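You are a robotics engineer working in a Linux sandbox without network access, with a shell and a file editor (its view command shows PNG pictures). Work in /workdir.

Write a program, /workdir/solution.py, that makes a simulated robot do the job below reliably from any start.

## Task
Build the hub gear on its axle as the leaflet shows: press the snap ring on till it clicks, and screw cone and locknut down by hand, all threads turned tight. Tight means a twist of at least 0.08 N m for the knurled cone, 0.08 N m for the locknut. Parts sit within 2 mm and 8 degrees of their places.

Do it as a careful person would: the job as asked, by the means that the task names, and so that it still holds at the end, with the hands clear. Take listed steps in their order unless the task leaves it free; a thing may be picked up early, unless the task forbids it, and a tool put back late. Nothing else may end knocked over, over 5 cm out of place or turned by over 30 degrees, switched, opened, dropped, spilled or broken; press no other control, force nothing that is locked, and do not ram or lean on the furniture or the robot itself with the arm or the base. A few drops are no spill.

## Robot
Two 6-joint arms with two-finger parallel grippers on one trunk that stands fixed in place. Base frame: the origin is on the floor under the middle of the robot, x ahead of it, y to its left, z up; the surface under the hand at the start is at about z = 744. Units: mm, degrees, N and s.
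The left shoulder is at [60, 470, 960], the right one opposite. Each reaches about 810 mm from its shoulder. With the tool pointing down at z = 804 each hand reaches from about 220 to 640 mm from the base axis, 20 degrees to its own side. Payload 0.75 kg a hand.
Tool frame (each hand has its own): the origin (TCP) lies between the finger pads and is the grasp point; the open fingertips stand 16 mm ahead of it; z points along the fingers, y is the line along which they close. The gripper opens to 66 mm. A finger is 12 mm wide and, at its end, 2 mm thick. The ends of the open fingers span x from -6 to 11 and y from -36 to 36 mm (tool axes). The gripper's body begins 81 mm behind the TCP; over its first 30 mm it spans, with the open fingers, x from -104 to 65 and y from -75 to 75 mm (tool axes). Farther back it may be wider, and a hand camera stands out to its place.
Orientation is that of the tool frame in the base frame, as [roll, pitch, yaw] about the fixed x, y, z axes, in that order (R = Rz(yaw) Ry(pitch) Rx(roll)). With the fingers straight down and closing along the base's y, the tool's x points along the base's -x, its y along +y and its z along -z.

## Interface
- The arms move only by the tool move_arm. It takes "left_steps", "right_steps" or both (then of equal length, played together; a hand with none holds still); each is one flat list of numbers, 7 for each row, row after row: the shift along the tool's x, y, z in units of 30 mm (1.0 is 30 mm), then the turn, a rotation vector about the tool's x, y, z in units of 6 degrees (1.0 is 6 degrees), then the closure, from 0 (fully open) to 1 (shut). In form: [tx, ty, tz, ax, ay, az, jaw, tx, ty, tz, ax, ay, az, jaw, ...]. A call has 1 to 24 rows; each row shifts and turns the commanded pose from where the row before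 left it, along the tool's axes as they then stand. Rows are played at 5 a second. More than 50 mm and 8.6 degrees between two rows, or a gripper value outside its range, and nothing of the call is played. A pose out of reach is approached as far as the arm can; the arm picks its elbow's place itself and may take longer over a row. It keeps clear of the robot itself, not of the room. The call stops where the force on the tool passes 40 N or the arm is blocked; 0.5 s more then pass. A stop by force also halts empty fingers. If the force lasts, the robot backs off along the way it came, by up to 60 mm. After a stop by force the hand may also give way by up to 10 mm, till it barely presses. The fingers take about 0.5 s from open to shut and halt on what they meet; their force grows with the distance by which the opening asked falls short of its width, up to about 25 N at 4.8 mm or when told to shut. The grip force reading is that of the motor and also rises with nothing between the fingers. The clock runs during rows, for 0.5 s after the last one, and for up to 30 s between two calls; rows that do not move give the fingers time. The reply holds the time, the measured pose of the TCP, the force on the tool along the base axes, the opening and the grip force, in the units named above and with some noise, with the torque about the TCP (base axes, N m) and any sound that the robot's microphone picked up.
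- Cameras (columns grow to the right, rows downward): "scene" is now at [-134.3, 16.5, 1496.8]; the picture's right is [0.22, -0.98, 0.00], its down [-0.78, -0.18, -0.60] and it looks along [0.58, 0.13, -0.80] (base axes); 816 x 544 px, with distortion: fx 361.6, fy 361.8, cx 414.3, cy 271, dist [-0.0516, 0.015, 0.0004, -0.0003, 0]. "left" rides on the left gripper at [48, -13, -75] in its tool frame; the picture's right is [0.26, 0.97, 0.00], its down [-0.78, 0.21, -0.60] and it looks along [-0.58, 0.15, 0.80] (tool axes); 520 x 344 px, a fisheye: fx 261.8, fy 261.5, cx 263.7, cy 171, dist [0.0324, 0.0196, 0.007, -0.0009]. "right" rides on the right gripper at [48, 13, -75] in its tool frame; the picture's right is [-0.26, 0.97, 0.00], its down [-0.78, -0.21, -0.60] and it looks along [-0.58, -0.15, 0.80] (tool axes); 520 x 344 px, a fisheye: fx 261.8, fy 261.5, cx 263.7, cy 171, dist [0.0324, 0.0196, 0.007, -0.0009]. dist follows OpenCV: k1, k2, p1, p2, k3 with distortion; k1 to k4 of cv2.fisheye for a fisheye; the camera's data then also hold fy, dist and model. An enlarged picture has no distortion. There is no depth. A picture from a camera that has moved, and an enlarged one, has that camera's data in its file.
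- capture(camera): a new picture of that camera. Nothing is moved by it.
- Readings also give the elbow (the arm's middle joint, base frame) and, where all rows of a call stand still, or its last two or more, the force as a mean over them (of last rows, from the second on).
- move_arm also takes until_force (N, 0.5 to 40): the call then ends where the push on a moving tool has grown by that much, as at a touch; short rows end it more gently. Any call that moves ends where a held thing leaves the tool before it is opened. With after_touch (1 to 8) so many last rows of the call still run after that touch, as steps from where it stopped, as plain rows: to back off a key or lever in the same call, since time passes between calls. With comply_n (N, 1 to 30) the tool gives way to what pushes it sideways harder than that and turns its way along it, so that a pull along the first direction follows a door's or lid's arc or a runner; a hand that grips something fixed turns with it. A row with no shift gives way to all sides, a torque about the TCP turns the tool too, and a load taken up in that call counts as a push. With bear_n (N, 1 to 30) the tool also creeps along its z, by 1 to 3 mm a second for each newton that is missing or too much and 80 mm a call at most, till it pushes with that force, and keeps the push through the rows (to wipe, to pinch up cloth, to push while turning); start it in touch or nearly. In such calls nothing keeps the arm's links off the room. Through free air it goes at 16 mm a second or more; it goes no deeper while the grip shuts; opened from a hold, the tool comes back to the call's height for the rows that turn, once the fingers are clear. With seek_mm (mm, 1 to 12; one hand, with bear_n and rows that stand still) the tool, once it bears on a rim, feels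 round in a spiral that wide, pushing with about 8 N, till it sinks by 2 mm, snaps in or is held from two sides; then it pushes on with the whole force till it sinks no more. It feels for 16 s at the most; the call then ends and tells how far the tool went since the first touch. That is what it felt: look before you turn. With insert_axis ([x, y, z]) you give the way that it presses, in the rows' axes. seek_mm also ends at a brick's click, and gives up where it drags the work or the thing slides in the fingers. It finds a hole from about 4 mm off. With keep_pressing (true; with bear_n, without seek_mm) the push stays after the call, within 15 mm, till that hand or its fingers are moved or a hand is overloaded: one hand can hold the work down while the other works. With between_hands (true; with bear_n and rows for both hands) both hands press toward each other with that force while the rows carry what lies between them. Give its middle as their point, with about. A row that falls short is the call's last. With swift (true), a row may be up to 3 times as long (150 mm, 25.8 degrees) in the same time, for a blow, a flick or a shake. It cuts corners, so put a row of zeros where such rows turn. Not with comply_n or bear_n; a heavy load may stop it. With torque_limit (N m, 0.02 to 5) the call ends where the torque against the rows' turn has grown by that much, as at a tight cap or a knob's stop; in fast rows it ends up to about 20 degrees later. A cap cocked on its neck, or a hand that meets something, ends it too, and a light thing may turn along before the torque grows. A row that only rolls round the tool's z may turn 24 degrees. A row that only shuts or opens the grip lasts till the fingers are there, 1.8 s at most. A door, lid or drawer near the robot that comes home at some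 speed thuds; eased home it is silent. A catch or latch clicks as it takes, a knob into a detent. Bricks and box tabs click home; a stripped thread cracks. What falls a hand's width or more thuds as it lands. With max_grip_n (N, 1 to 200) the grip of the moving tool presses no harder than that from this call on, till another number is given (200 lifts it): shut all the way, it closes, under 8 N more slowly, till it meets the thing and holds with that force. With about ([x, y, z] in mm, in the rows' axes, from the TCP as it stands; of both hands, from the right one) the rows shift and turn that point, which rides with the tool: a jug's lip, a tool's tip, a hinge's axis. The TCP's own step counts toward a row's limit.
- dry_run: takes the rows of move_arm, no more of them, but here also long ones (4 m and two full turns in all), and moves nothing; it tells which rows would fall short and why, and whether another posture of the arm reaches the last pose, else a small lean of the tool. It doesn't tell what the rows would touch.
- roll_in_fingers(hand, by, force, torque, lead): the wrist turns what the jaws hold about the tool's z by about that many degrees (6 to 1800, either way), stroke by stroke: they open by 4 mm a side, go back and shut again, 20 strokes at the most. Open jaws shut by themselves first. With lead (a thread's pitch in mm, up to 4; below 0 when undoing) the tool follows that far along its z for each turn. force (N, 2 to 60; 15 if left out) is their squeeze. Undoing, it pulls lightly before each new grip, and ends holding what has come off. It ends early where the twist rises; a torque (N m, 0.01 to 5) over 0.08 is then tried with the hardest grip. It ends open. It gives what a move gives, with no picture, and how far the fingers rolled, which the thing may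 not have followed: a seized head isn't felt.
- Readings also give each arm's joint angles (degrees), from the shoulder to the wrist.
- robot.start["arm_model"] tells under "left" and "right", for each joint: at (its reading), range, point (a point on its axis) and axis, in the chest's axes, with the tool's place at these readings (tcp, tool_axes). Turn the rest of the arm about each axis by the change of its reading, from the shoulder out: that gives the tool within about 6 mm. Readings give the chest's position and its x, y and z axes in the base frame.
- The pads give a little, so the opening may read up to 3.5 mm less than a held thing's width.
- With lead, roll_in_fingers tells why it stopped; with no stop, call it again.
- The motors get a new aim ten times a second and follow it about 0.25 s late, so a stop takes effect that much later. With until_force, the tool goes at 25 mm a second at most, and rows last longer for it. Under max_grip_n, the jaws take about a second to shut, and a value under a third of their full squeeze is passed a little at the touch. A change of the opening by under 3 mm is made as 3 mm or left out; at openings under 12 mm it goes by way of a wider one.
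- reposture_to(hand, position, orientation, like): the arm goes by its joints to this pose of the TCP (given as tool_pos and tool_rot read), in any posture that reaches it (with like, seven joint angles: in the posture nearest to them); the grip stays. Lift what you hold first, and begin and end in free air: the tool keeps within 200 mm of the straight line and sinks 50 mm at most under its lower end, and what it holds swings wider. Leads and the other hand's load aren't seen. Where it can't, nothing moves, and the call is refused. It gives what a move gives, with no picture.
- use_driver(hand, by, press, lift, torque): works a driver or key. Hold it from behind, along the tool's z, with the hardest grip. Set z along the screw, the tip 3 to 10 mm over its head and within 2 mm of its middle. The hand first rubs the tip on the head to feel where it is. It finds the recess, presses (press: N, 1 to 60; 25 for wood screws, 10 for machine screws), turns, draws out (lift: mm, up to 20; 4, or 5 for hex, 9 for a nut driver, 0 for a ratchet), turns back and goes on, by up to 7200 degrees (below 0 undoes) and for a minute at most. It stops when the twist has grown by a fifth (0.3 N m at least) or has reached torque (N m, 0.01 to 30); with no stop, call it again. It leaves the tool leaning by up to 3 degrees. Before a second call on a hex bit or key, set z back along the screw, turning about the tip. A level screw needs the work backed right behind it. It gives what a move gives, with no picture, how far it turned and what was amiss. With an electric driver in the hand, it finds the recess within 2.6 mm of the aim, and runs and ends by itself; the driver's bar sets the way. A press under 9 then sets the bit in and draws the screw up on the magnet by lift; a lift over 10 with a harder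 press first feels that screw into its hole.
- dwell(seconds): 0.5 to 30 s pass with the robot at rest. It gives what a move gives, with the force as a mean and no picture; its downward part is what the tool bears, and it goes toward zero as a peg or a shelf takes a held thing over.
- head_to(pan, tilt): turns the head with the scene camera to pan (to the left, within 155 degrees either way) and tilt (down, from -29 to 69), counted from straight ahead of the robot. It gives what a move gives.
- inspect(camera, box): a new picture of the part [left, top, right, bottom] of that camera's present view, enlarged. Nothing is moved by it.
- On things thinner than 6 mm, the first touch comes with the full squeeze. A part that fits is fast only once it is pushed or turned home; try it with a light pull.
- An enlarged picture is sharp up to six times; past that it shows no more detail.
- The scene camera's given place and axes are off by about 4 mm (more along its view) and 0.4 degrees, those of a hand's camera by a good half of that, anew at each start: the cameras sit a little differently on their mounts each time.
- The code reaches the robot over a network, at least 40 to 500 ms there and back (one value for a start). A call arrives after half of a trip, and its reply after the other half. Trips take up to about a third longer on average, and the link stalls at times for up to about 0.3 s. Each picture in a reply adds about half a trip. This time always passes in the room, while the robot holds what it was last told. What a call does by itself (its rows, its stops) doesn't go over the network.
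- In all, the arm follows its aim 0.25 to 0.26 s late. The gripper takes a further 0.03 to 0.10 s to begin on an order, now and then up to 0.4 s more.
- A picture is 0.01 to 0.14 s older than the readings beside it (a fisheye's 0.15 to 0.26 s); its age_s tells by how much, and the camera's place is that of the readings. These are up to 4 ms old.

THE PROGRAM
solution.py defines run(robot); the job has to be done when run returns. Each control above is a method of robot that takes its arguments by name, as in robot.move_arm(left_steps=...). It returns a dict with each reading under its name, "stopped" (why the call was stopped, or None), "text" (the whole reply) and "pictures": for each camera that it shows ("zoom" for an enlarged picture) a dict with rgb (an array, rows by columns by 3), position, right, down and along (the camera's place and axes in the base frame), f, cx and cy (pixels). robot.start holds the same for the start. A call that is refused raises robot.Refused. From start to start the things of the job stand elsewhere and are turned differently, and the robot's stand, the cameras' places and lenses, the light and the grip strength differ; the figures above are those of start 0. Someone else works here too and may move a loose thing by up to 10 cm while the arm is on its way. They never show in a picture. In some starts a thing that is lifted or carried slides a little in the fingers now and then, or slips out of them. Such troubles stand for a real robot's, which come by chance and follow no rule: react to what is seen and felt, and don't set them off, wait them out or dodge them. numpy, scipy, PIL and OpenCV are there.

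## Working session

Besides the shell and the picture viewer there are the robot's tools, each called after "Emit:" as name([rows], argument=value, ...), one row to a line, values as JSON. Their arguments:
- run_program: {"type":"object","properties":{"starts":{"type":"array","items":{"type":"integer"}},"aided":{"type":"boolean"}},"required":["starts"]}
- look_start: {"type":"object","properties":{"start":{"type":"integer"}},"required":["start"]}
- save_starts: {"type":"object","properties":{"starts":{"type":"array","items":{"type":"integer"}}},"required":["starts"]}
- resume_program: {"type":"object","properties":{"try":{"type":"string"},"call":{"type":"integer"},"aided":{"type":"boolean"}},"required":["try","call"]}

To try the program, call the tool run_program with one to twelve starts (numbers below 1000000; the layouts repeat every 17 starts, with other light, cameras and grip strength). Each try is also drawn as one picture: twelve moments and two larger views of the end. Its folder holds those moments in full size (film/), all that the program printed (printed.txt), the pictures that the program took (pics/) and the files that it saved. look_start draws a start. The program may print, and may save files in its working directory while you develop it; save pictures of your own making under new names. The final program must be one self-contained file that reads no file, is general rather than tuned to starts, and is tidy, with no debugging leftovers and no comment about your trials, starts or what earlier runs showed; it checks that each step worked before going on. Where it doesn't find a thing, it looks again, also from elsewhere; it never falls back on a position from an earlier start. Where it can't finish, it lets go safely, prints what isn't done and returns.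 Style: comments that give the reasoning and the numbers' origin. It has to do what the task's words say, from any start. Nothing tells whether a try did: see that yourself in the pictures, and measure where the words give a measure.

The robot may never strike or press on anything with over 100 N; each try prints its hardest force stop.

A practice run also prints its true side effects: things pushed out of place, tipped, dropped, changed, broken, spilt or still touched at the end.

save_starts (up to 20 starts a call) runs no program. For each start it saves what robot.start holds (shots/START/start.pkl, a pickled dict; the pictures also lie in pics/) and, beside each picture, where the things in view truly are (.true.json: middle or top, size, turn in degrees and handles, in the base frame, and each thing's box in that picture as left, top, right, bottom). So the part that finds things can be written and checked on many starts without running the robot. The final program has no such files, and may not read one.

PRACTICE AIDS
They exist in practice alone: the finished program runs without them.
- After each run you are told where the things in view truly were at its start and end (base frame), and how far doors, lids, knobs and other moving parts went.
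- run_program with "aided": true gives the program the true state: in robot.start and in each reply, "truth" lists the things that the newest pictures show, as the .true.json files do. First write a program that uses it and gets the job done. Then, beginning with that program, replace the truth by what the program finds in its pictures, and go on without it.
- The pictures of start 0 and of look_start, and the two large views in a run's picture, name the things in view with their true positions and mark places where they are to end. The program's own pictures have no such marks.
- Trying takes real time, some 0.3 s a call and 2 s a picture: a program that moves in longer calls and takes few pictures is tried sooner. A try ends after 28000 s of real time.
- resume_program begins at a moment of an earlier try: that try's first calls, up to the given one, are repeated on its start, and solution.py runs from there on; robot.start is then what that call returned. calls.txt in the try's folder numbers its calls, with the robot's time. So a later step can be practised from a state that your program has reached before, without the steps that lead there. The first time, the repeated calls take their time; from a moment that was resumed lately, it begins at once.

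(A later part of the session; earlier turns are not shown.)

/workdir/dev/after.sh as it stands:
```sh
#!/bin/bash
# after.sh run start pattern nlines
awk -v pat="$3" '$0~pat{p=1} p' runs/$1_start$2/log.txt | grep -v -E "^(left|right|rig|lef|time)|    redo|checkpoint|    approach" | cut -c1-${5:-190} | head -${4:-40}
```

View /tmp/m.png

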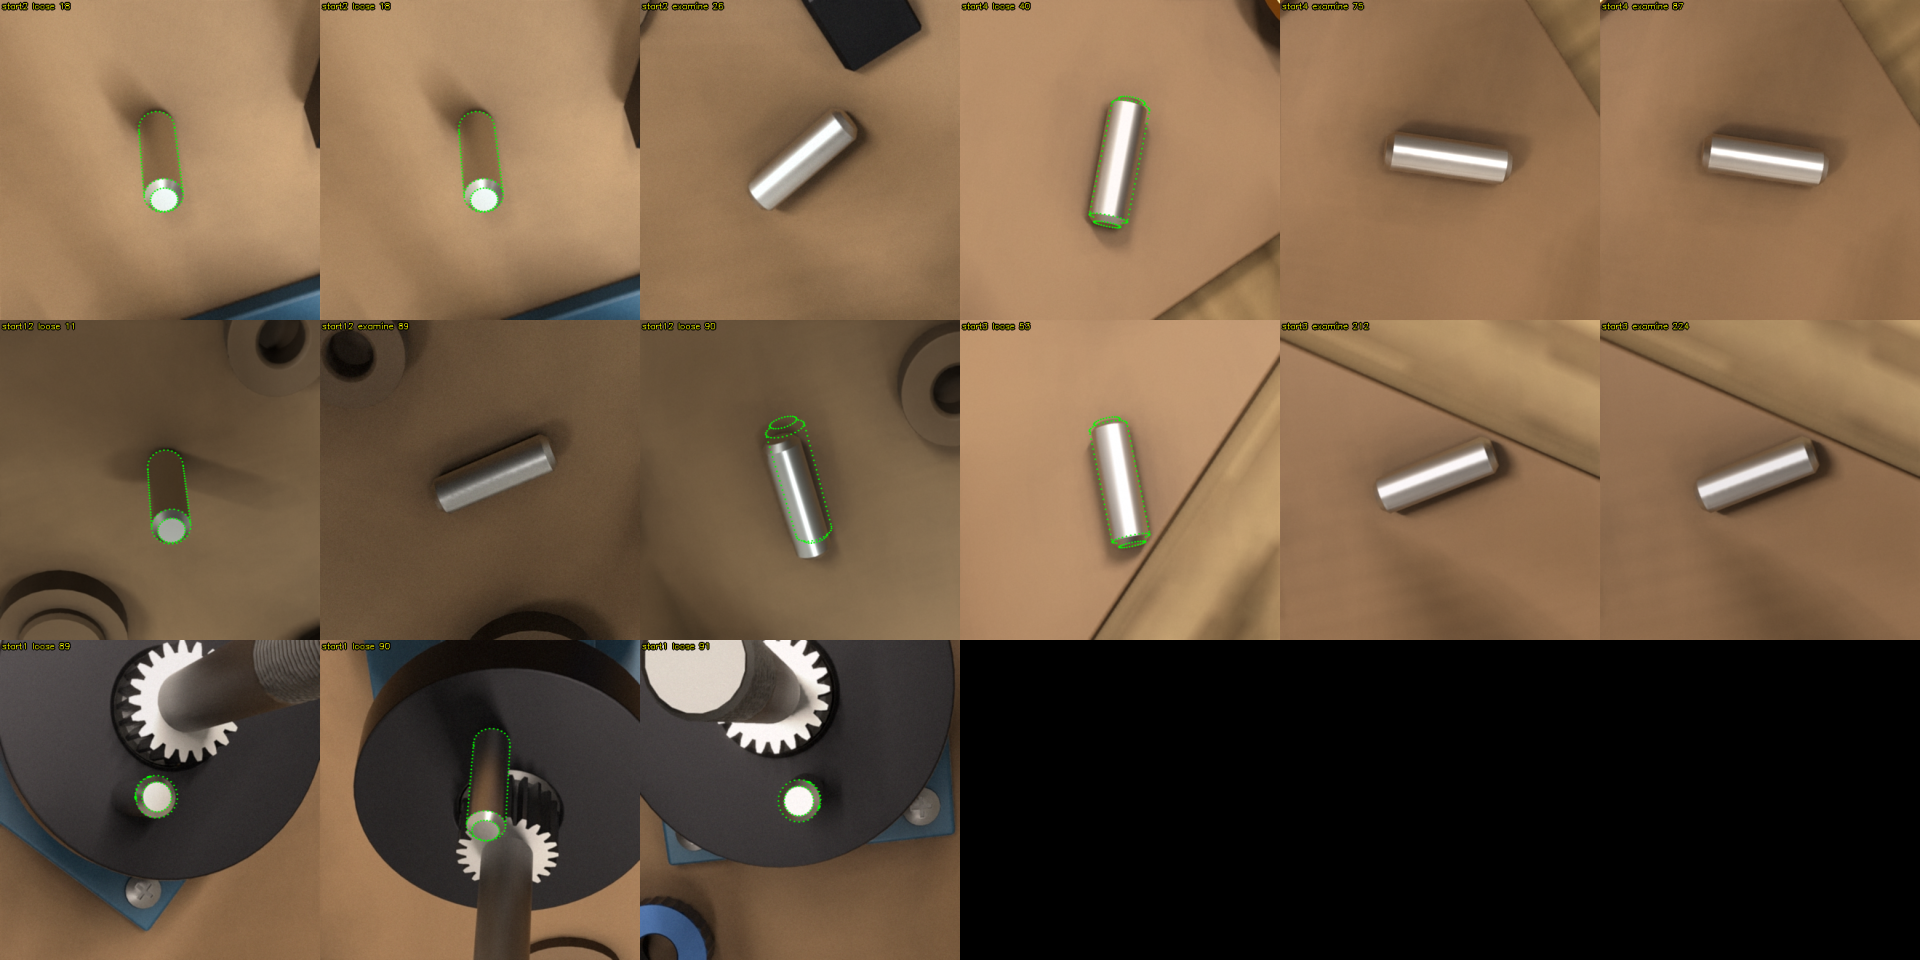

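```bash
cd /workdir; cat src/20_vision.py
```

```text
# ---------------------------------------------------------------------------------------------
# Seeing. Each thing is a wire model; its pose is found by laying the wires on the picture's
# edges. This needs no colour thresholds, so the light and the cameras' colour casts matter little.
# ---------------------------------------------------------------------------------------------

CHANCE = 0.25  # how well a wrong pose's edges match at best, on average


class Shape:
    """Edges to look for, and the solids that can hide them, in the thing's own frame."""

    def __init__(self):
        self.points, self.tangents = np.zeros((0, 3)), np.zeros((0, 3))
        self.tags = np.zeros(0, int)
        self.barrels, self.tubes, self.blocks = [], [], []

    def _edge(self, points, tangents, tag):
        self.points = np.vstack([self.points, points])
        self.tangents = np.vstack([self.tangents, unit(tangents)])
        self.tags = np.append(self.tags, np.full(len(points), tag))
        return self

    def circle(self, radius, z, at=(0, 0), tag=0, span=(0, 360), step=1.0):
        count = max(6, int(np.clip(2 * math.pi * radius / step, 28, 120) * (span[1] - span[0]) / 360))
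        a = (span[0] + (np.arange(count) + 0.5) / count * (span[1] - span[0])) * DEG
        c, s = np.cos(a), np.sin(a)
        return self._edge(np.stack([at[0] + radius * c, at[1] + radius * s, 0 * a + z], 1),
                          np.stack([-s, c, 0 * a], 1), tag)

    def line(self, a, b, tag=0, step=1.0):
        a, b = np.asarray(a, float), np.asarray(b, float)
        count = max(1, int(round(norm(b - a) / step)))
        t = (np.arange(count)[:, None] + 0.5) / count
        return self._edge(a + t * (b - a), np.tile(b - a, (count, 1)), tag)

    def outline(self, corners, z, tag=0, step=1.0):
        for a, b in zip(corners, np.roll(corners, -1, 0)):
            self.line([a[0], a[1], z], [b[0], b[1], z], tag, step)
        return self

    def barrel(self, radius, z0, z1, at=(0, 0), tag=0):
        """A cylinder's two side contours, which depend on where it is seen from."""
        self.barrels.append((radius, z0, z1, np.asarray(at, float), tag))
        return self

    def tube(self, inner, outer, z0, z1, at=(0, 0)):
        self.tubes.append((inner, outer, z0, z1, np.asarray(at, float)))
        return self

    def block(self, corners):
        """A convex solid, kept as its faces' planes."""
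        self.blocks.append(ConvexHull(np.asarray(corners, float)).equations)
        return self

    def prism(self, corners, z0, z1):
        return self.block([[x, y, z] for x, y in corners for z in (z0, z1)])

    def add(self, other, T):
        """Take in another shape that stands upright at T, but for its tagged edges."""
        plain, z = other.tags == 0, T[2, 3]
        self._edge(apply(T, other.points[plain]), other.tangents[plain] @ T[:3, :3].T, 0)
        self.barrels += [(r, z0 + z, z1 + z, apply(T, [*at, 0])[:2], 0) for r, z0, z1, at, tag in other.barrels if not tag]
        self.tubes += [(r0, r1, z0 + z, z1 + z, apply(T, [*at, 0])[:2]) for r0, r1, z0, z1, at in other.tubes]
        self.blocks += [planes @ inverse(T) for planes in other.blocks]
        return self

    def edges(self, eye):
        points, tangents, tags = [self.points], [self.tangents], [self.tags]
        for radius, z0, z1, at, tag in self.barrels:
            way = eye[:2] - at
            if norm(way) > 1.2 * radius:
                count = int(np.clip((z1 - z0) / 0.8, 3, 30))
                z = z0 + (np.arange(count) + 0.5) / count * (z1 - z0)
                for side in (-1, 1):
                    foot = polar(radius, heading(way) + side * math.acos(radius / norm(way)) / DEG)
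                    points.append(foot + [at[0], at[1], 0] + z[:, None] * UP)
                    tangents.append(np.tile(UP, (count, 1)))
                    tags.append(np.full(count, tag))
        return np.vstack(points), np.vstack(tangents), np.concatenate(tags)

    def holds(self, points):
        """Which points lie more than a mm deep in one of the solids."""
        held = np.zeros(len(points), bool)
        for inner, outer, z0, z1, at in self.tubes:
            r, z = np.linalg.norm(points[:, :2] - at, axis=1), points[:, 2]
            held |= (r > inner + (inner > 0)) & (r < outer - 1) & (z > z0 + 1) & (z < z1 - 1)
        for planes in self.blocks:
            held |= (points @ planes[:, :3].T + planes[:, 3]).max(1) < -1
        return held

    def hides(self, points, eye, grow):
        """Which points lie behind one of the solids, these being grown by so many mm."""
        way = eye - points
        hidden = np.zeros(len(points), bool)
        rise = np.where(np.abs(way[:, 2]) < 1e-6, 1e-6, way[:, 2])
        for inner, outer, z0, z1, at in self.tubes:
            ta, tb = (z0 - grow - points[:, 2]) / rise, (z1 + grow - points[:, 2]) / rise
            t0, t1 = np.maximum(np.minimum(ta, tb), 0), np.minimum(np.maximum(ta, tb), 1)
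            p, w = points[:, :2] - at, way[:, :2]
            nearest = np.minimum(np.maximum(-(p * w).sum(1) / ((w * w).sum(1) + 1e-9), t0), t1)
            r0, r1, least = (np.linalg.norm(p + t[:, None] * w, axis=1) for t in (t0, t1, nearest))
            hidden |= (t0 < t1) & (least < outer + grow) & (np.maximum(r0, r1) > inner - grow - (inner == 0))
        for planes in self.blocks:
            out, rate = points @ planes[:, :3].T + planes[:, 3] - grow, way @ planes[:, :3].T
            t = -out / np.where(np.abs(rate) < 1e-9, 1e-9, rate)
            hidden |= np.where(rate < 0, t, 0).max(1).clip(0) < np.where(rate >= 0, t, 1).min(1).clip(None, 1)
        return hidden


class View:
    """An enlarged picture (it has no distortion) with the pose that its camera is taken to have."""

    def __init__(self, picture, camera=None):
        self.camera = camera_pose(picture) if camera is None else camera
        self.f, self.centre = picture["f"], np.array([picture["cx"], picture["cy"]])
        self.rgb = np.asarray(picture["rgb"], np.float32)
        self.size = np.array(self.rgb.shape[1::-1])
        # The square root evens out the contrast of dark and of bright parts.
        self.image = cv2.GaussianBlur(16 * np.sqrt(self.rgb + 8), (0, 0), 0.8)
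        self._fields = {}

    def project(self, points):
        p = (np.asarray(points, float) - self.camera[:3, 3]) @ self.camera[:3, :3]
        return self.f * p[..., :2] / np.maximum(p[..., 2:], 1.0) + self.centre

    def ray(self, pixel):
        return self.camera[:3, :3] @ np.append((np.asarray(pixel) - self.centre) / self.f, 1)

    def on_level(self, pixel, z):
        way = self.ray(pixel)
        return self.camera[:3, 3] + way * (z - self.camera[2, 3]) / way[2]

    def scale(self, point):
        """Pixels per mm at a point."""
        return self.f / max(1.0, (point - self.camera[:3, 3]) @ self.camera[:3, 2])

    def inside(self, pixels, margin=3):
        return ((pixels > margin) & (pixels < self.size - 1 - margin)).all(-1)

    def sample(self, pixels, image=None):
        pixels = np.asarray(pixels, np.float32)
        flat = pixels.reshape(len(pixels), -1, 2)
        got = cv2.remap(self.image if image is None else image, flat[..., 0], flat[..., 1],
                        cv2.INTER_LINEAR, borderMode=cv2.BORDER_REPLICATE)
        return got.reshape(pixels.shape[:-1] + (-1,))

    def field(self, shrink):
        if shrink not in self._fields:
            small = cv2.resize(self.image, None, fx=1 / shrink, fy=1 / shrink, interpolation=cv2.INTER_AREA)
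            self._fields[shrink] = edge_field(small)
        return self._fields[shrink]

    def visible(self, shape, T, others=(), tags=None):
        """The shape's edge points (base frame) that nothing hides, with their tangents."""
        eye = apply(inverse(T), self.camera[:3, 3])
        points, tangents, tag = shape.edges(eye)
        keep = ~shape.hides(points, eye, -0.08)
        if tags is not None:
            keep &= np.isin(tag, tags)
        points, tangents, tag = apply(T, points[keep]), tangents[keep] @ T[:3, :3].T, tag[keep]
        keep = (points - self.camera[:3, 3]) @ self.camera[:3, 2] > 10
        for other, place, grow in others:
            back = inverse(place)
            keep &= ~other.hides(apply(back, points), apply(back, self.camera[:3, 3]), grow)
        return points[keep], tangents[keep], tag[keep]

    def normals(self, points, tangents):
        pixels = self.project(points)
        along = unit(self.project(points + 0.1 * tangents) - pixels)
        return pixels, np.stack([-along[:, 1], along[:, 0]], 1)


def camera_pose(picture):
    u, _, vt = np.linalg.svd(np.stack([picture[k] for k in ("right", "down", "along")], 1))
    return pose(picture["position"], u @ vt)


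def edge_field(image, floor=2.5):
    """Each pixel's edge direction as a doubled angle, so that dark-to-light and light-to-dark
    count alike. Its length saturates, so a faint true edge counts about as much as a glaring one."""
    gx, gy = (cv2.Sobel(image, cv2.CV_32F, *d, scale=1 / 8) for d in ((1, 0), (0, 1)))
    xx, yy, xy = (gx * gx).mean(2), (gy * gy).mean(2), (gx * gy).mean(2)
    return np.dstack([xx - yy, 2 * xy]) / (xx + yy + floor ** 2)[..., None]


def doubled(normals):
    return np.stack([normals[:, 0] ** 2 - normals[:, 1] ** 2, 2 * normals[:, 0] * normals[:, 1]], 1)


def slide_scores(field, pixels, normals, reach):
    """How well the edges fit for every shift of up to so many pixels."""
    low = np.floor(pixels.min(0)).astype(int)
    cell = np.round(pixels - low).astype(int)
    pattern = np.zeros((cell[:, 1].max() + 1, cell[:, 0].max() + 1, 2), np.float32)
    np.add.at(pattern, (cell[:, 1], cell[:, 0]), doubled(normals) / len(pixels))
    move = np.float32([[1, 0, reach - low[0]], [0, 1, reach - low[1]]])
    window = cv2.warpAffine(field, move, (pattern.shape[1] + 2 * reach, pattern.shape[0] + 2 * reach),
                            flags=cv2.INTER_NEAREST)
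    return cv2.matchTemplate(window, pattern, cv2.TM_CCORR)


def slide(view, shape, guesses, reach_mm, others=(), tags=None, shrink=2):
    """The best of the guessed poses, each shifted across the line of sight to where it fits best.
    The edges' evidence is summed, or a pose would win merely by hiding those that do not fit."""
    best = (-np.inf, guesses[0])
    for T in guesses:
        points, tangents, _ = view.visible(shape, T, others, tags)
        if len(points) < 8:
            continue
        middle = points.mean(0)
        scale = view.scale(middle)
        reach = int(reach_mm * scale / shrink) + 1
        pixels, normals = view.normals(points, tangents)
        keep = view.inside(pixels, -reach * shrink)
        if keep.sum() < 8:
            continue
        scores = slide_scores(view.field(shrink), (pixels[keep] + 0.5) / shrink - 0.5, normals[keep], reach)
        row, column = np.unravel_index(scores.argmax(), scores.shape)
        total = (scores[row, column] - CHANCE) * keep.sum()
        if total > best[0]:
            best = (total, shifted(T, view.camera[:3, :2] @ [column - reach, row - reach] * shrink / scale))
    return best[1]


def matches(view, shape, T, others=()):
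    """For each edge point in view, how well an edge of the picture runs along it, from -1 to 1."""
    pixels, normals = view.normals(*view.visible(shape, T, others)[:2])
    keep = view.inside(pixels)
    if keep.sum() < 8:
        return np.zeros(1)
    shrink = 1 if view.scale(T[:3, 3]) < 5 else 2
    found = view.sample((pixels[keep] + 0.5) / shrink - 0.5, view.field(shrink))
    return (found * doubled(normals[keep])).sum(1)


def agreement(view, shape, T, others=()):
    """About 0.8 for a right pose."""
    return float(matches(view, shape, T, others).mean())


def evidence(view, shape, T, others=()):
    return float((matches(view, shape, T, others) - CHANCE).sum())


def nearest_edges(view, pixels, normals, reach):
    """Along each normal: the offset of the likeliest edge, and that edge's strength."""
    steps = np.arange(-math.ceil(reach) - 2, math.ceil(reach) + 2.1, 0.5)
    along = np.stack([normals[:, 1], -normals[:, 0]], 1)
    line = pixels[:, None] + steps[None, :, None] * normals[:, None]
    profile = sum(view.sample(line + k * along[:, None]) for k in (-1.5, 0, 1.5)) / 3
    slope = np.sqrt(((profile[:, 2:] - profile[:, :-2]) ** 2).mean(2))
    steps, mid = steps[2:-2], slope[:, 1:-1]
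    peak = (mid >= slope[:, :-2]) & (mid > slope[:, 2:])
    merit = peak * mid / (mid + 6) * np.exp(-0.5 * (steps / (0.7 * reach)) ** 2)
    k, rows = merit.argmax(1), np.arange(len(pixels))
    a, b, c = slope[rows, k], slope[rows, k + 1], slope[rows, k + 2]
    offset = steps[k] + 0.25 * np.clip((a - c) / np.minimum(a - 2 * b + c, -1e-6), -1, 1)
    return offset, b * peak[rows, k]


class Fit:
    """A fitted pose, with the share of the edges that were found and the pose's covariance
    (shift of the thing's origin in mm, then turn about it in degrees; base axes)."""

    def __init__(self, T, share=0.0, count=0, info=None, prior=None):
        self.T, self.share, self.count = T, share, count
        self.info = np.zeros((6, 6)) if info is None else info
        self.cov = np.eye(6) * 1e4 if prior is None else np.linalg.inv(self.info + prior)


def spread(shift, lean, yaw, height=None):
    """The information matrix of a guess with these standard deviations."""
    return np.diag(1 / np.array([shift, shift, shift if height is None else height, lean, lean, yaw]) ** 2)


def pose_step(T, start):
    return np.append(T[:3, 3] - start[:3, 3], rotvec(T[:3, :3] @ start[:3, :3].T))


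def stepped(T, step):
    return pose(T[:3, 3] + step[:3], rot(step[3:]) @ T[:3, :3])


def refine(sights, shape, T, prior, expected=None, tags=None, reaches=(8, 5, 3, 3, 2, 2)):
    """Robust least squares of a shape's pose on the edges in one or more (view, hiders) pairs.
    The prior is the information matrix of the expected pose."""
    expected = T if expected is None else expected
    fit = Fit(T)
    for reach in reaches:
        rows, offsets, strengths = [], [], []
        for view, others in sights:
            points, tangents, _ = view.visible(shape, T, others, tags)
            pixels, normals = view.normals(points, tangents)
            keep = view.inside(pixels)
            if keep.any():
                points, pixels, normals = points[keep], pixels[keep], normals[keep]
                offset, strength = nearest_edges(view, pixels, normals, reach)
                rate = np.stack([((view.project(points + 0.01 * e) - pixels) * normals).sum(1) / 0.01
                                 for e in np.eye(3)], 1)
                rows.append(np.hstack([rate, np.cross(points - T[:3, 3], rate) * DEG]))
                offsets.append(offset)
                strengths.append(strength)
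        if sum(map(len, rows)) < 8:
            return Fit(T)
        J, offset, strength = np.vstack(rows), np.concatenate(offsets), np.concatenate(strengths)
        # Neighbouring points share their errors (bevels, glints), so one counts as 1.5 px.
        trust = strength ** 2 / (strength ** 2 + 2.5 ** 2) / 1.5 ** 2
        step = np.zeros(6)
        for _ in range(4):
            weight = trust * np.clip(1 - ((offset - J @ step) / (0.9 * reach)) ** 2, 0, 1) ** 2
            info = J.T @ (J * weight[:, None])
            step = np.linalg.solve(info + prior, J.T @ (weight * offset) - prior @ pose_step(T, expected))
        T = stepped(T, step)
        found = (np.abs(offset - J @ step) < 1.0) & (strength > 1.5)
        fit = Fit(T, float(found.mean()), int(found.sum()), info, prior)
    return fit
```

```bash
cd /workdir; dev/after.sh 050 1 "dropped planet pin" 400 | grep -v -E "held|sink|built" | head -70; echo; dev/after.sh 050 10 "dropped pawl" 24
```

```text
RESULT dropped planet pin 30 45 [  4.  59. 150.]
Trouble: dropped.
   lost ['planet pin', 'bronze clutch']
   found bronze clutch 0.98 [-61.49  44.74  -0.06] -6 0
   found planet pin 1.07 [-125.39  125.02    0.  ] 0 0
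   examine [305.74  94.88 755.23] [('planet pin', 0.87, 68, 10)]
   examine [368.58  13.77 751.17] [('bronze clutch', 0.71, 148, 0)]
   missing []
  choose planet pin direct 3.5 pick 0.8 seat 2.5 lean 0
    loose planet pin score 0.68 lean 1 [ 1.65 -1.15 -0.79] [356.48 -76.79 744.43]
  pick planet pin right cost 3.6 b 318 tilt 14 turn 312 lift 3.0 slope 0
    shut: miss [-0.47  0.41  0.78] 
    shut: width 4.5 of 6
    attempt 0: above 3.8 lift 3.0 mouth 7
    attempt 1: above 3.4 lift 3.0 mouth 7
    attempt 2: above 3.6 lift 3.0 mouth 7
    attempt 3: above 3.6 lift 3.0 mouth 7
    attempt 4: above 3.3 lift 3.0 mouth 7
    attempt 5: above 3.8 lift 3.0 mouth 7
    attempt 6: above 3.3 lift 3.0 mouth 7
    attempt 7: above 3.7 lift 3.0 mouth 7
    attempt 8: above 3.6 lift 3.0 mouth 7
    attempt 9: above 2.9 lift 3.0 mouth 7
    attempt 10: above 3.0 lift 3.0 mouth 7
    attempt 11: above 2.9 lift 3.0 mouth 7
    check planet pin score 0.79 [ 1.03  0.4   8.79  0.22  0.12 -0.  ]
    check planet pin score 0.74 [ 0.82  0.77  8.83 -0.35 -0.5  -0.  ]
NOT SEATED planet pin
  choose planet pin direct 4.2 pick 0.8 seat 2.8 lean 0
    loose planet pin score 0.77 lean 1 [ 2.04 -1.73 -1.21] [ 306.9  -133.17  744.01]
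  pick planet pin right cost 4.2 b 330 tilt 20 turn 318 lift 3.0 slope 0
    shut: miss [-1.16  0.1   0.95] 
    shut: width 4.5 of 6
    attempt 0: above 4.2 lift 3.0 mouth 7
    attempt 1: above 3.9 lift 3.0 mouth 7
    attempt 2: above 3.9 lift 3.0 mouth 7
    attempt 3: above 4.1 lift 3.0 mouth 7
    attempt 4: above 3.9 lift 3.0 mouth 7
    attempt 5: above 3.8 lift 3.0 mouth 7
    attempt 6: above 3.9 lift 3.0 mouth 7
    attempt 7: above 4.0 lift 3.0 mouth 7
    attempt 8: above 3.8 lift 3.0 mouth 7
    attempt 9: above 4.1 lift 3.0 mouth 7
    attempt 10: above 4.0 lift 3.0 mouth 7
    attempt 11: above 3.8 lift 3.0 mouth 7
Trouble: the planet pin does not go into its place.
    attempt 0: above -0.1 lift 0.0 mouth 0
   lost ['planet pin', 'planet pin', 'planet pin', 'bronze clutch']
   found bronze clutch 0.99 [-61.5   44.74  -0.06] -6 0
   found planet pin 1.08 [-125.37  125.01   -0.01] 0 0
   found planet pin 1.03 [ -50.99 -185.78   -0.01] 0 0
   examine [305.76  94.88 755.22] [('planet pin', 0.86, 67, 10)]
   examine [ 376.07 -216.87  755.22] [('planet pin', 0.86, 67, 9), ('bronze clutch', 0.55, 86, 97)]
   examine [368.57  13.77 751.17] []
   examine [429.46 -31.78 789.51] [('planet pin', 0.83, 64, 27)]
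   examine [421.15 -32.67 749.23] []
   examine [392.96  84.96 749.23] []
   examine [ 573.88 -647.95  749.23] []
   examine [ 659.69 -729.62  749.23] []
   examine [429.46 -31.78 789.51] []
   examine [429.46 -31.78 789.51] []
   found planet pin 1.08 [ -49.21 -186.35    0.01] 0 0
   missing []
  choose planet pin direct 9.0 pick 5.9 seat 3.0 lean 27
    loose planet pin score 0.91 lean 13 [-4.19 -0.09 -0.78] [435.55 -45.08 792.19]
    loose planet pin score 0.61 lean 1 [-3.14 -3.65 -2.06] [432.41 -48.73 790.12]
    loose planet pin score 0.94 lean 5 [-0.14 -0.35  1.15] [432.27 -49.08 791.28]
  pick planet pin right cost 5.9 b 276 tilt -28 turn 174 lift 3.0 slope 0
    shut: miss [-0.99  0.9  -0.18] 
    shut: width 4.5 of 6

RESULT dropped pawl 16 29 [-42. -21. 144.]
Trouble: dropped.
   lost ['pawl', 'bronze clutch']
   found bronze clutch 1.01 [ 4.88 89.89 -0.09] 6 0
   examine [441.05 -46.92 751.49] [('bronze clutch', 0.69, 141, 0)]
   examine [ 434.62 -136.72  812.66] [('pawl', 0.59, 35, 34)]
   missing []
  choose pawl direct 2.0 pick 0.8 seat 1.2 lean 1
    loose pawl score 0.89 lean 0 [ 0.3  -0.22 -0.09] [ 481.99 -238.08  745.47]
  pick pawl right cost 2.0 b 270 tilt 2 turn 0 lift 0.0 slope 0
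    shut: miss [-1.21  0.78 -0.33] 
    shut: width 13.8 of 14.95
    held pawl score 0.74 w 13.8 [-0.01  0.05  0.27 -0.66 -0.36 -0.24]
    held pawl score 0.71 w 13.8 [ 0.05  0.03 -0.1  -0.09 -0.04  0.01]
    built gear ring score 0.80 [  -0.87   -0.07   -0.89    0.02    0.07 -179.5 ]
    sink 4:0.0 -0:1.0 -2:3.0 [-0.31  0.39]
    attempt 0: above 0.5 lift 0.0 mouth 5
    held pawl score 0.62 w 13.8 [-0.15 -0.37  0.26  1.59  0.01  0.78]
    check pawl score 0.82 [ 0.    0.07  2.68 -0.27 -0.18  0.33]
  choose pawl direct inf pick inf seat 1.3 lean 34
Trouble: no hand can take the pawl to its place.
   lost ['pawl', 'bronze clutch']
   found bronze clutch 1.01 [ 4.88 89.88 -0.09] 7 0
   examine [441.05 -46.92 751.49] [('bronze clutch', 0.72, 149, 0)]
```

```bash
cd /workdir; ls; wc -l src/*; cat src/55_finding.py
```

```text
dev
m0.jpg
m0.png
m1.png
pics
runs
shots
solution.py
src
src_bak_044
src_bak_049
start0
    94 src/10_math.py
   318 src/20_vision.py
   245 src/30_shapes.py
   294 src/40_arm.py
   101 src/50_calibration.py
   210 src/55_finding.py
   165 src/60_bench.py
   214 src/70_survey.py
   124 src/75_planning.py
   264 src/80_handling.py
   115 src/85_fastening.py
   132 src/90_job.py
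  2276 total
# ---------------------------------------------------------------------------------------------
# Finding things. Colour says where a thing might be; its edges decide whether it is there.
# ---------------------------------------------------------------------------------------------

# Log ratios red/green and green/blue, and log brightness, all relative to the mat, so that the
# light and the camera's cast drop out: mean and spread, measured on the kit.
TONES = {"mat": ((0, 0, -0.15), (0.06, 0.09, 0.35)), "steel": ((-0.2, -0.26, 0.3), (0.07, 0.09, 0.35)),
         "black": ((-0.19, -0.29, -1.1), (0.13, 0.17, 0.4)), "blue": ((-0.6, -0.65, -0.4), (0.2, 0.2, 0.5)),
         "brass": ((0, 0.6, 0), (0.12, 0.3, 0.45)), "bronze": ((0.35, 0.55, -0.25), (0.14, 0.3, 0.4))}


def level_grid(frame, xs, ys, z, step):
    x, y = np.meshgrid(np.arange(*xs, step), np.arange(*ys, step), indexing="ij")
    return apply(frame, np.stack([x, y, 0 * x + z], -1))


def tone_maps(view, axle):
    """For each tone, how likely each pixel of a wide view is to have it."""
    pixels = view.project(level_grid(axle, *MAT, 0, 4).reshape(-1, 3))
    pixels = pixels[view.inside(pixels)]
    if len(pixels) < 50:
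        return None
    rgb = cv2.GaussianBlur(view.rgb, (0, 0), 1.0) + 6
    colours = view.sample(pixels, rgb)
    brown = colours[(colours[:, 0] > 1.1 * colours[:, 1]) & (colours[:, 1] > 1.15 * colours[:, 2])]
    if len(brown) < 50:
        return None
    d = np.log(rgb / np.median(brown, 0))
    features = np.dstack([d[..., 0] - d[..., 1], d[..., 1] - d[..., 2], d.mean(2)])
    likes = {name: np.exp(-0.5 * (((features - mean) / scatter) ** 2).sum(2)).astype(np.float32)
             for name, (mean, scatter) in TONES.items()}
    total = sum(likes.values()) + 0.01
    return {name: like / total for name, like in likes.items()}


def find_axle(view):
    """The axle stand is the teal plate that has the bare axle on it and brown mat around it."""
    r, g, b = np.moveaxis(np.log(cv2.GaussianBlur(view.rgb, (0, 0), 1.5) + 6), 2, 0)
    _, _, stats, middles = cv2.connectedComponentsWithStats(((g - r > 0.2) & (b - r > 0.35)).astype(np.uint8))
    best = (0.45, None)
    for area, middle in zip(stats[1:, cv2.CC_STAT_AREA], middles[1:]):
        point = view.on_level(middle, TABLE)
        if not 600 < area / view.scale(point) ** 2 < 12000:
            continue
        around = view.project([point + polar(65, a) for a in range(0, 360, 10)])
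        red, green, _ = np.median(view.sample(around, view.rgb), 0)
        if red > 1.08 * green:
            T = slide(view, AXLE, [pose(point, rot_z(a)) for a in range(-40, 41, 4)], 25, shrink=1)
            T[:3, 3] = view.on_level(view.project(T[:3, 3]), TABLE)
            T = refine([(view, ())], AXLE, T, spread(10, 0.3, 4, 0.01), reaches=(3, 2, 2)).T
            score = agreement(view, AXLE, T)
            if score > best[0]:
                best = (score, pose(T[:3, 3], rot_z(yaw_of(T))))
    return best[1]


def resting_poses(kind, point, axle, doubt):
    """The ways in which a part can rest near a point: on the mat, on its peg, or leaning on a peg."""
    poses = [pose([point[0], point[1], axle[2, 3]])]
    for owner, x, y, radius, seat, _, _ in PEGS:
        peg = apply(axle, [x, y, 0])
        way = poses[0][:3, 3] - peg
        if owner is kind and norm(way) < doubt + 8 + 1.5 * seat:
            poses.append(pose(peg + seat * UP))
        if radius - doubt < norm(way) < radius + kind.radius + doubt and kind not in (PIN, PAWL_KIND):
            lean = min(math.atan2(seat, norm(way) - radius + kind.radius) / DEG, 25)
            poses.append(turned(poses[0], lean * np.cross(UP, unit(way)), poses[0][:3, 3] + kind.radius * unit(way)))
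    return poses


def can_rest(kind, T, axle):
    """A part that lies level is either centred on its peg or clear of all pegs."""
    on_peg, through_peg = False, False
    for owner, x, y, radius, seat, _, _ in PEGS:
        way = T[:3, 3] - apply(axle, [x, y, 0])
        on_peg |= owner is kind and norm(way[:2]) < 4
        through_peg |= norm(way[:2]) < radius + 0.4 * kind.radius
    return lean_of(T) > 4 or (on_peg if T[2, 3] > axle[2, 3] + 2.5 else not through_peg)


def yawed(kind, poses, step=1.5):
    """Each of the poses in so many yaws that the part's rim moves by about `step` mm between them."""
    count = max(4, round(kind.period * DEG * kind.radius / step)) if kind.period else 1
    return [T @ pose(rotation=rot_z(k * kind.period / count)) for T in poses for k in range(count)]


def twists(kind, T, span, step=0.6):
    """T in yaws up to a span to either side, the part's rim moving by `step` mm between them."""
    angle = step / kind.radius / DEG
    count = round(min(span, kind.period / 2) / angle)
    return [T @ pose(rotation=rot_z(k * angle)) for k in sorted(range(-count, count + 1), key=abs)]


def lock_on(view, shape, guesses, reach, hiders, prior, place=None):
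    """The pose of a shape in a close-up, first coarsely, then finely. The prior draws it toward the
    place where it is expected, or else toward the best guess."""
    T = slide(view, shape, guesses, reach, hiders, shrink=max(2, round(view.scale(guesses[0][:3, 3]) / 4)))
    expected = T if place is None else pose(place[:3, 3], T[:3, :3])
    return refine([(view, hiders)], shape, T, prior, expected, reaches=(7, 5, 4, 3, 2, 2)).T


def likeliest(view, shape, T, rivals, hiders):
    """T, unless a rival pose fits clearly better."""
    rival = max(rivals, key=lambda other: evidence(view, shape, other, hiders))
    return rival if evidence(view, shape, rival, hiders) > 1.15 * evidence(view, shape, T, hiders) + 4 else T


def by_lugs(view, kind, T, hiders):
    """The sprocket's 13 teeth look alike; only its lugs tell which is which."""
    turns = [T @ pose(rotation=rot_z(k * 360 / 13)) for k in range(13 if kind is SPROCKET else 1)]
    return max(turns, key=lambda T: evidence(view, kind.shape, T, hiders))


def ring_filter(inner, outer):
    """Responds with 1 to a ring of one tone whose hole and surroundings have other tones."""
    r = np.hypot(*np.mgrid[-1:1:(2 * int(outer + 6) + 1) * 1j, -1:1:(2 * int(outer + 6) + 1) * 1j]) * int(outer + 6)
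    ring, rest = (r >= inner) & (r <= outer), ((r > outer + 2.5) & (r < outer + 6)) | (r < inner - 3)
    return (ring / ring.sum() - rest / rest.sum()).astype(np.float32)


def spot(view, axle, kinds, hiders=()):
    """Candidates for parts of these kinds in a wide view, as (merit, kind, pose)."""
    tones, found = tone_maps(view, axle), []
    if tones is None:
        return found
    shrink = max(1, round(view.scale(view.on_level(view.size / 2, TABLE)) / 2.5))
    for kind in kinds:
        inner, outer, z = kind.face
        grid = level_grid(axle, *(np.add(span, (-50, 50)) for span in MAT), z + 3, 1.0)
        pixels = view.project(grid)
        # A glint can wash out a part's own tone; it is then at least unlike the mat.
        top = view.sample(pixels, np.maximum(tones[kind.tone], 0.4 * (1 - tones["mat"])))[..., 0] * view.inside(pixels, 0)
        response = cv2.filter2D(top, -1, ring_filter(inner, outer), borderType=cv2.BORDER_CONSTANT)
        response *= view.inside(pixels, 0.8 * outer * view.scale(axle[:3, 3]))
        for _ in range(12 if kind is PIN else kind.count + 3):
            cell = np.unravel_index(response.argmax(), response.shape)
            colour = float(response[cell])
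            if colour < 0.2:
                break
            cv2.circle(response, (int(cell[1]), int(cell[0])), int(outer + 4), 0, -1)
            T = locate(view, kind, view.on_level(pixels[cell], axle[2, 3] + z), axle, hiders, 5, shrink)
            found.append((agreement(view, kind.shape, T, hiders) + 0.4 * colour, kind, T))
    return found


def locate(view, kind, point, axle, hiders, doubt, shrink):
    """The best pose of a part that rests within `doubt` mm of a point."""
    best = (-1.0, pose(point))
    for rest in resting_poses(kind, point, axle, doubt):
        T = slide(view, kind.shape, yawed(kind, [rest], 2.5), doubt, hiders, shrink=shrink)
        T = slide(view, kind.shape, twists(kind, T, 1.3 / kind.radius / DEG), 1.5, hiders, shrink=shrink)
        T[:3, 3] = view.on_level(view.project(T[:3, 3]), rest[2, 3])
        flat = lean_of(rest) < 1
        T = refine([(view, hiders)], kind.shape, T, spread(3, 1 if flat else 4, 8, 0.5 if flat else 1),
                   reaches=np.array([3, 2, 1.5]) * shrink).T
        T = by_lugs(view, kind, T, hiders)
        score = agreement(view, kind.shape, T, hiders) - 0.2 * (not can_rest(kind, T, axle))
        if score > best[0]:
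            best = (score, T)
    return best[1]


def settled(kind, R, point, floor):
    """The pose of a part in an attitude, with its middle over a point, resting on a level."""
    T = pose(rotation=R)
    return shifted(T, np.append((point - kind.middle(T))[:2], floor - kind.lowest(T)))


def locate_fallen(view, kind, point, floor, hiders, doubt):
    """The best pose of a part that has come down near a point: level, leaning any way, or toppled."""
    leans = [np.eye(3)] + [rot(lean * polar(1, a)) for lean in (13, 26, 39) for a in range(0, 360, 45)]
    groups = [yawed(kind, [settled(kind, R, point, floor)], 2.5) for R in leans]
    groups += [[settled(kind, rot_z(a) @ R, point, floor) for a in range(0, 360, 10)] for R in kind.falls]
    shrink, found = max(2, round(view.scale(point) / 2.5)), []
    for guesses in groups:
        T = slide(view, kind.shape, guesses, doubt, hiders, shrink=shrink)
        T[:3, 3] = view.on_level(view.project(T[:3, 3]), guesses[0][2, 3])
        T = refine([(view, hiders)], kind.shape, T, spread(3, 5, 8, 3), reaches=(10, 8, 6, 4, 3, 2)).T
        if kind.lowest(T) > TABLE - 4:
            found.append(by_lugs(view, kind, T, hiders))
    return max(found or groups[0], key=lambda T: evidence(view, kind.shape, T, hiders))


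def changes(view, before):
    """Which pixels differ between two pictures from the same place."""
    now, then = (np.log(cv2.GaussianBlur(v.rgb, (0, 0), 1.2) + 10) for v in (view, before))
    return np.abs(now - then - np.median(now - then, (0, 1))).max(2) > 0.2


def footprint(view, points):
    """The pixels that the hull of these points covers."""
    mask = np.zeros(view.size[::-1], np.uint8)
    return cv2.fillConvexPoly(mask, cv2.convexHull(view.project(points).round().astype(np.int32)), 1) > 0


def strays(view, before, bench):
    """The places at which something has appeared that is neither mat nor a known thing, largest first."""
    tones = tone_maps(view, bench.axle)
    mask = changes(view, before) & (tones is not None and tones["mat"] < 0.5)
    things = [apply(part.T, part.kind.rims * [1.15, 1.15, 1.1]) for part in bench.known()]
    things += [apply(bench.axle, [[x, y, z] + polar(radius + 1, a) for a in range(0, 360, 30) for z in (0, max(seat, top))])
               for _, x, y, radius, seat, _, top in PEGS]
    for points in things:
        mask &= ~footprint(view, points)
    scale = view.scale(bench.axle[:3, 3])
    mask = cv2.morphologyEx(mask.astype(np.uint8), cv2.MORPH_CLOSE, np.ones((int(3 * scale) + 1,) * 2))
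    boxes = sorted(cv2.connectedComponentsWithStats(mask)[2][1:], key=lambda box: -box[4])
    return [view.on_level([x + w / 2, y + h / 2], bench.axle[2, 3] + 4) for x, y, w, h, area in boxes if area > 25 * scale ** 2]
```

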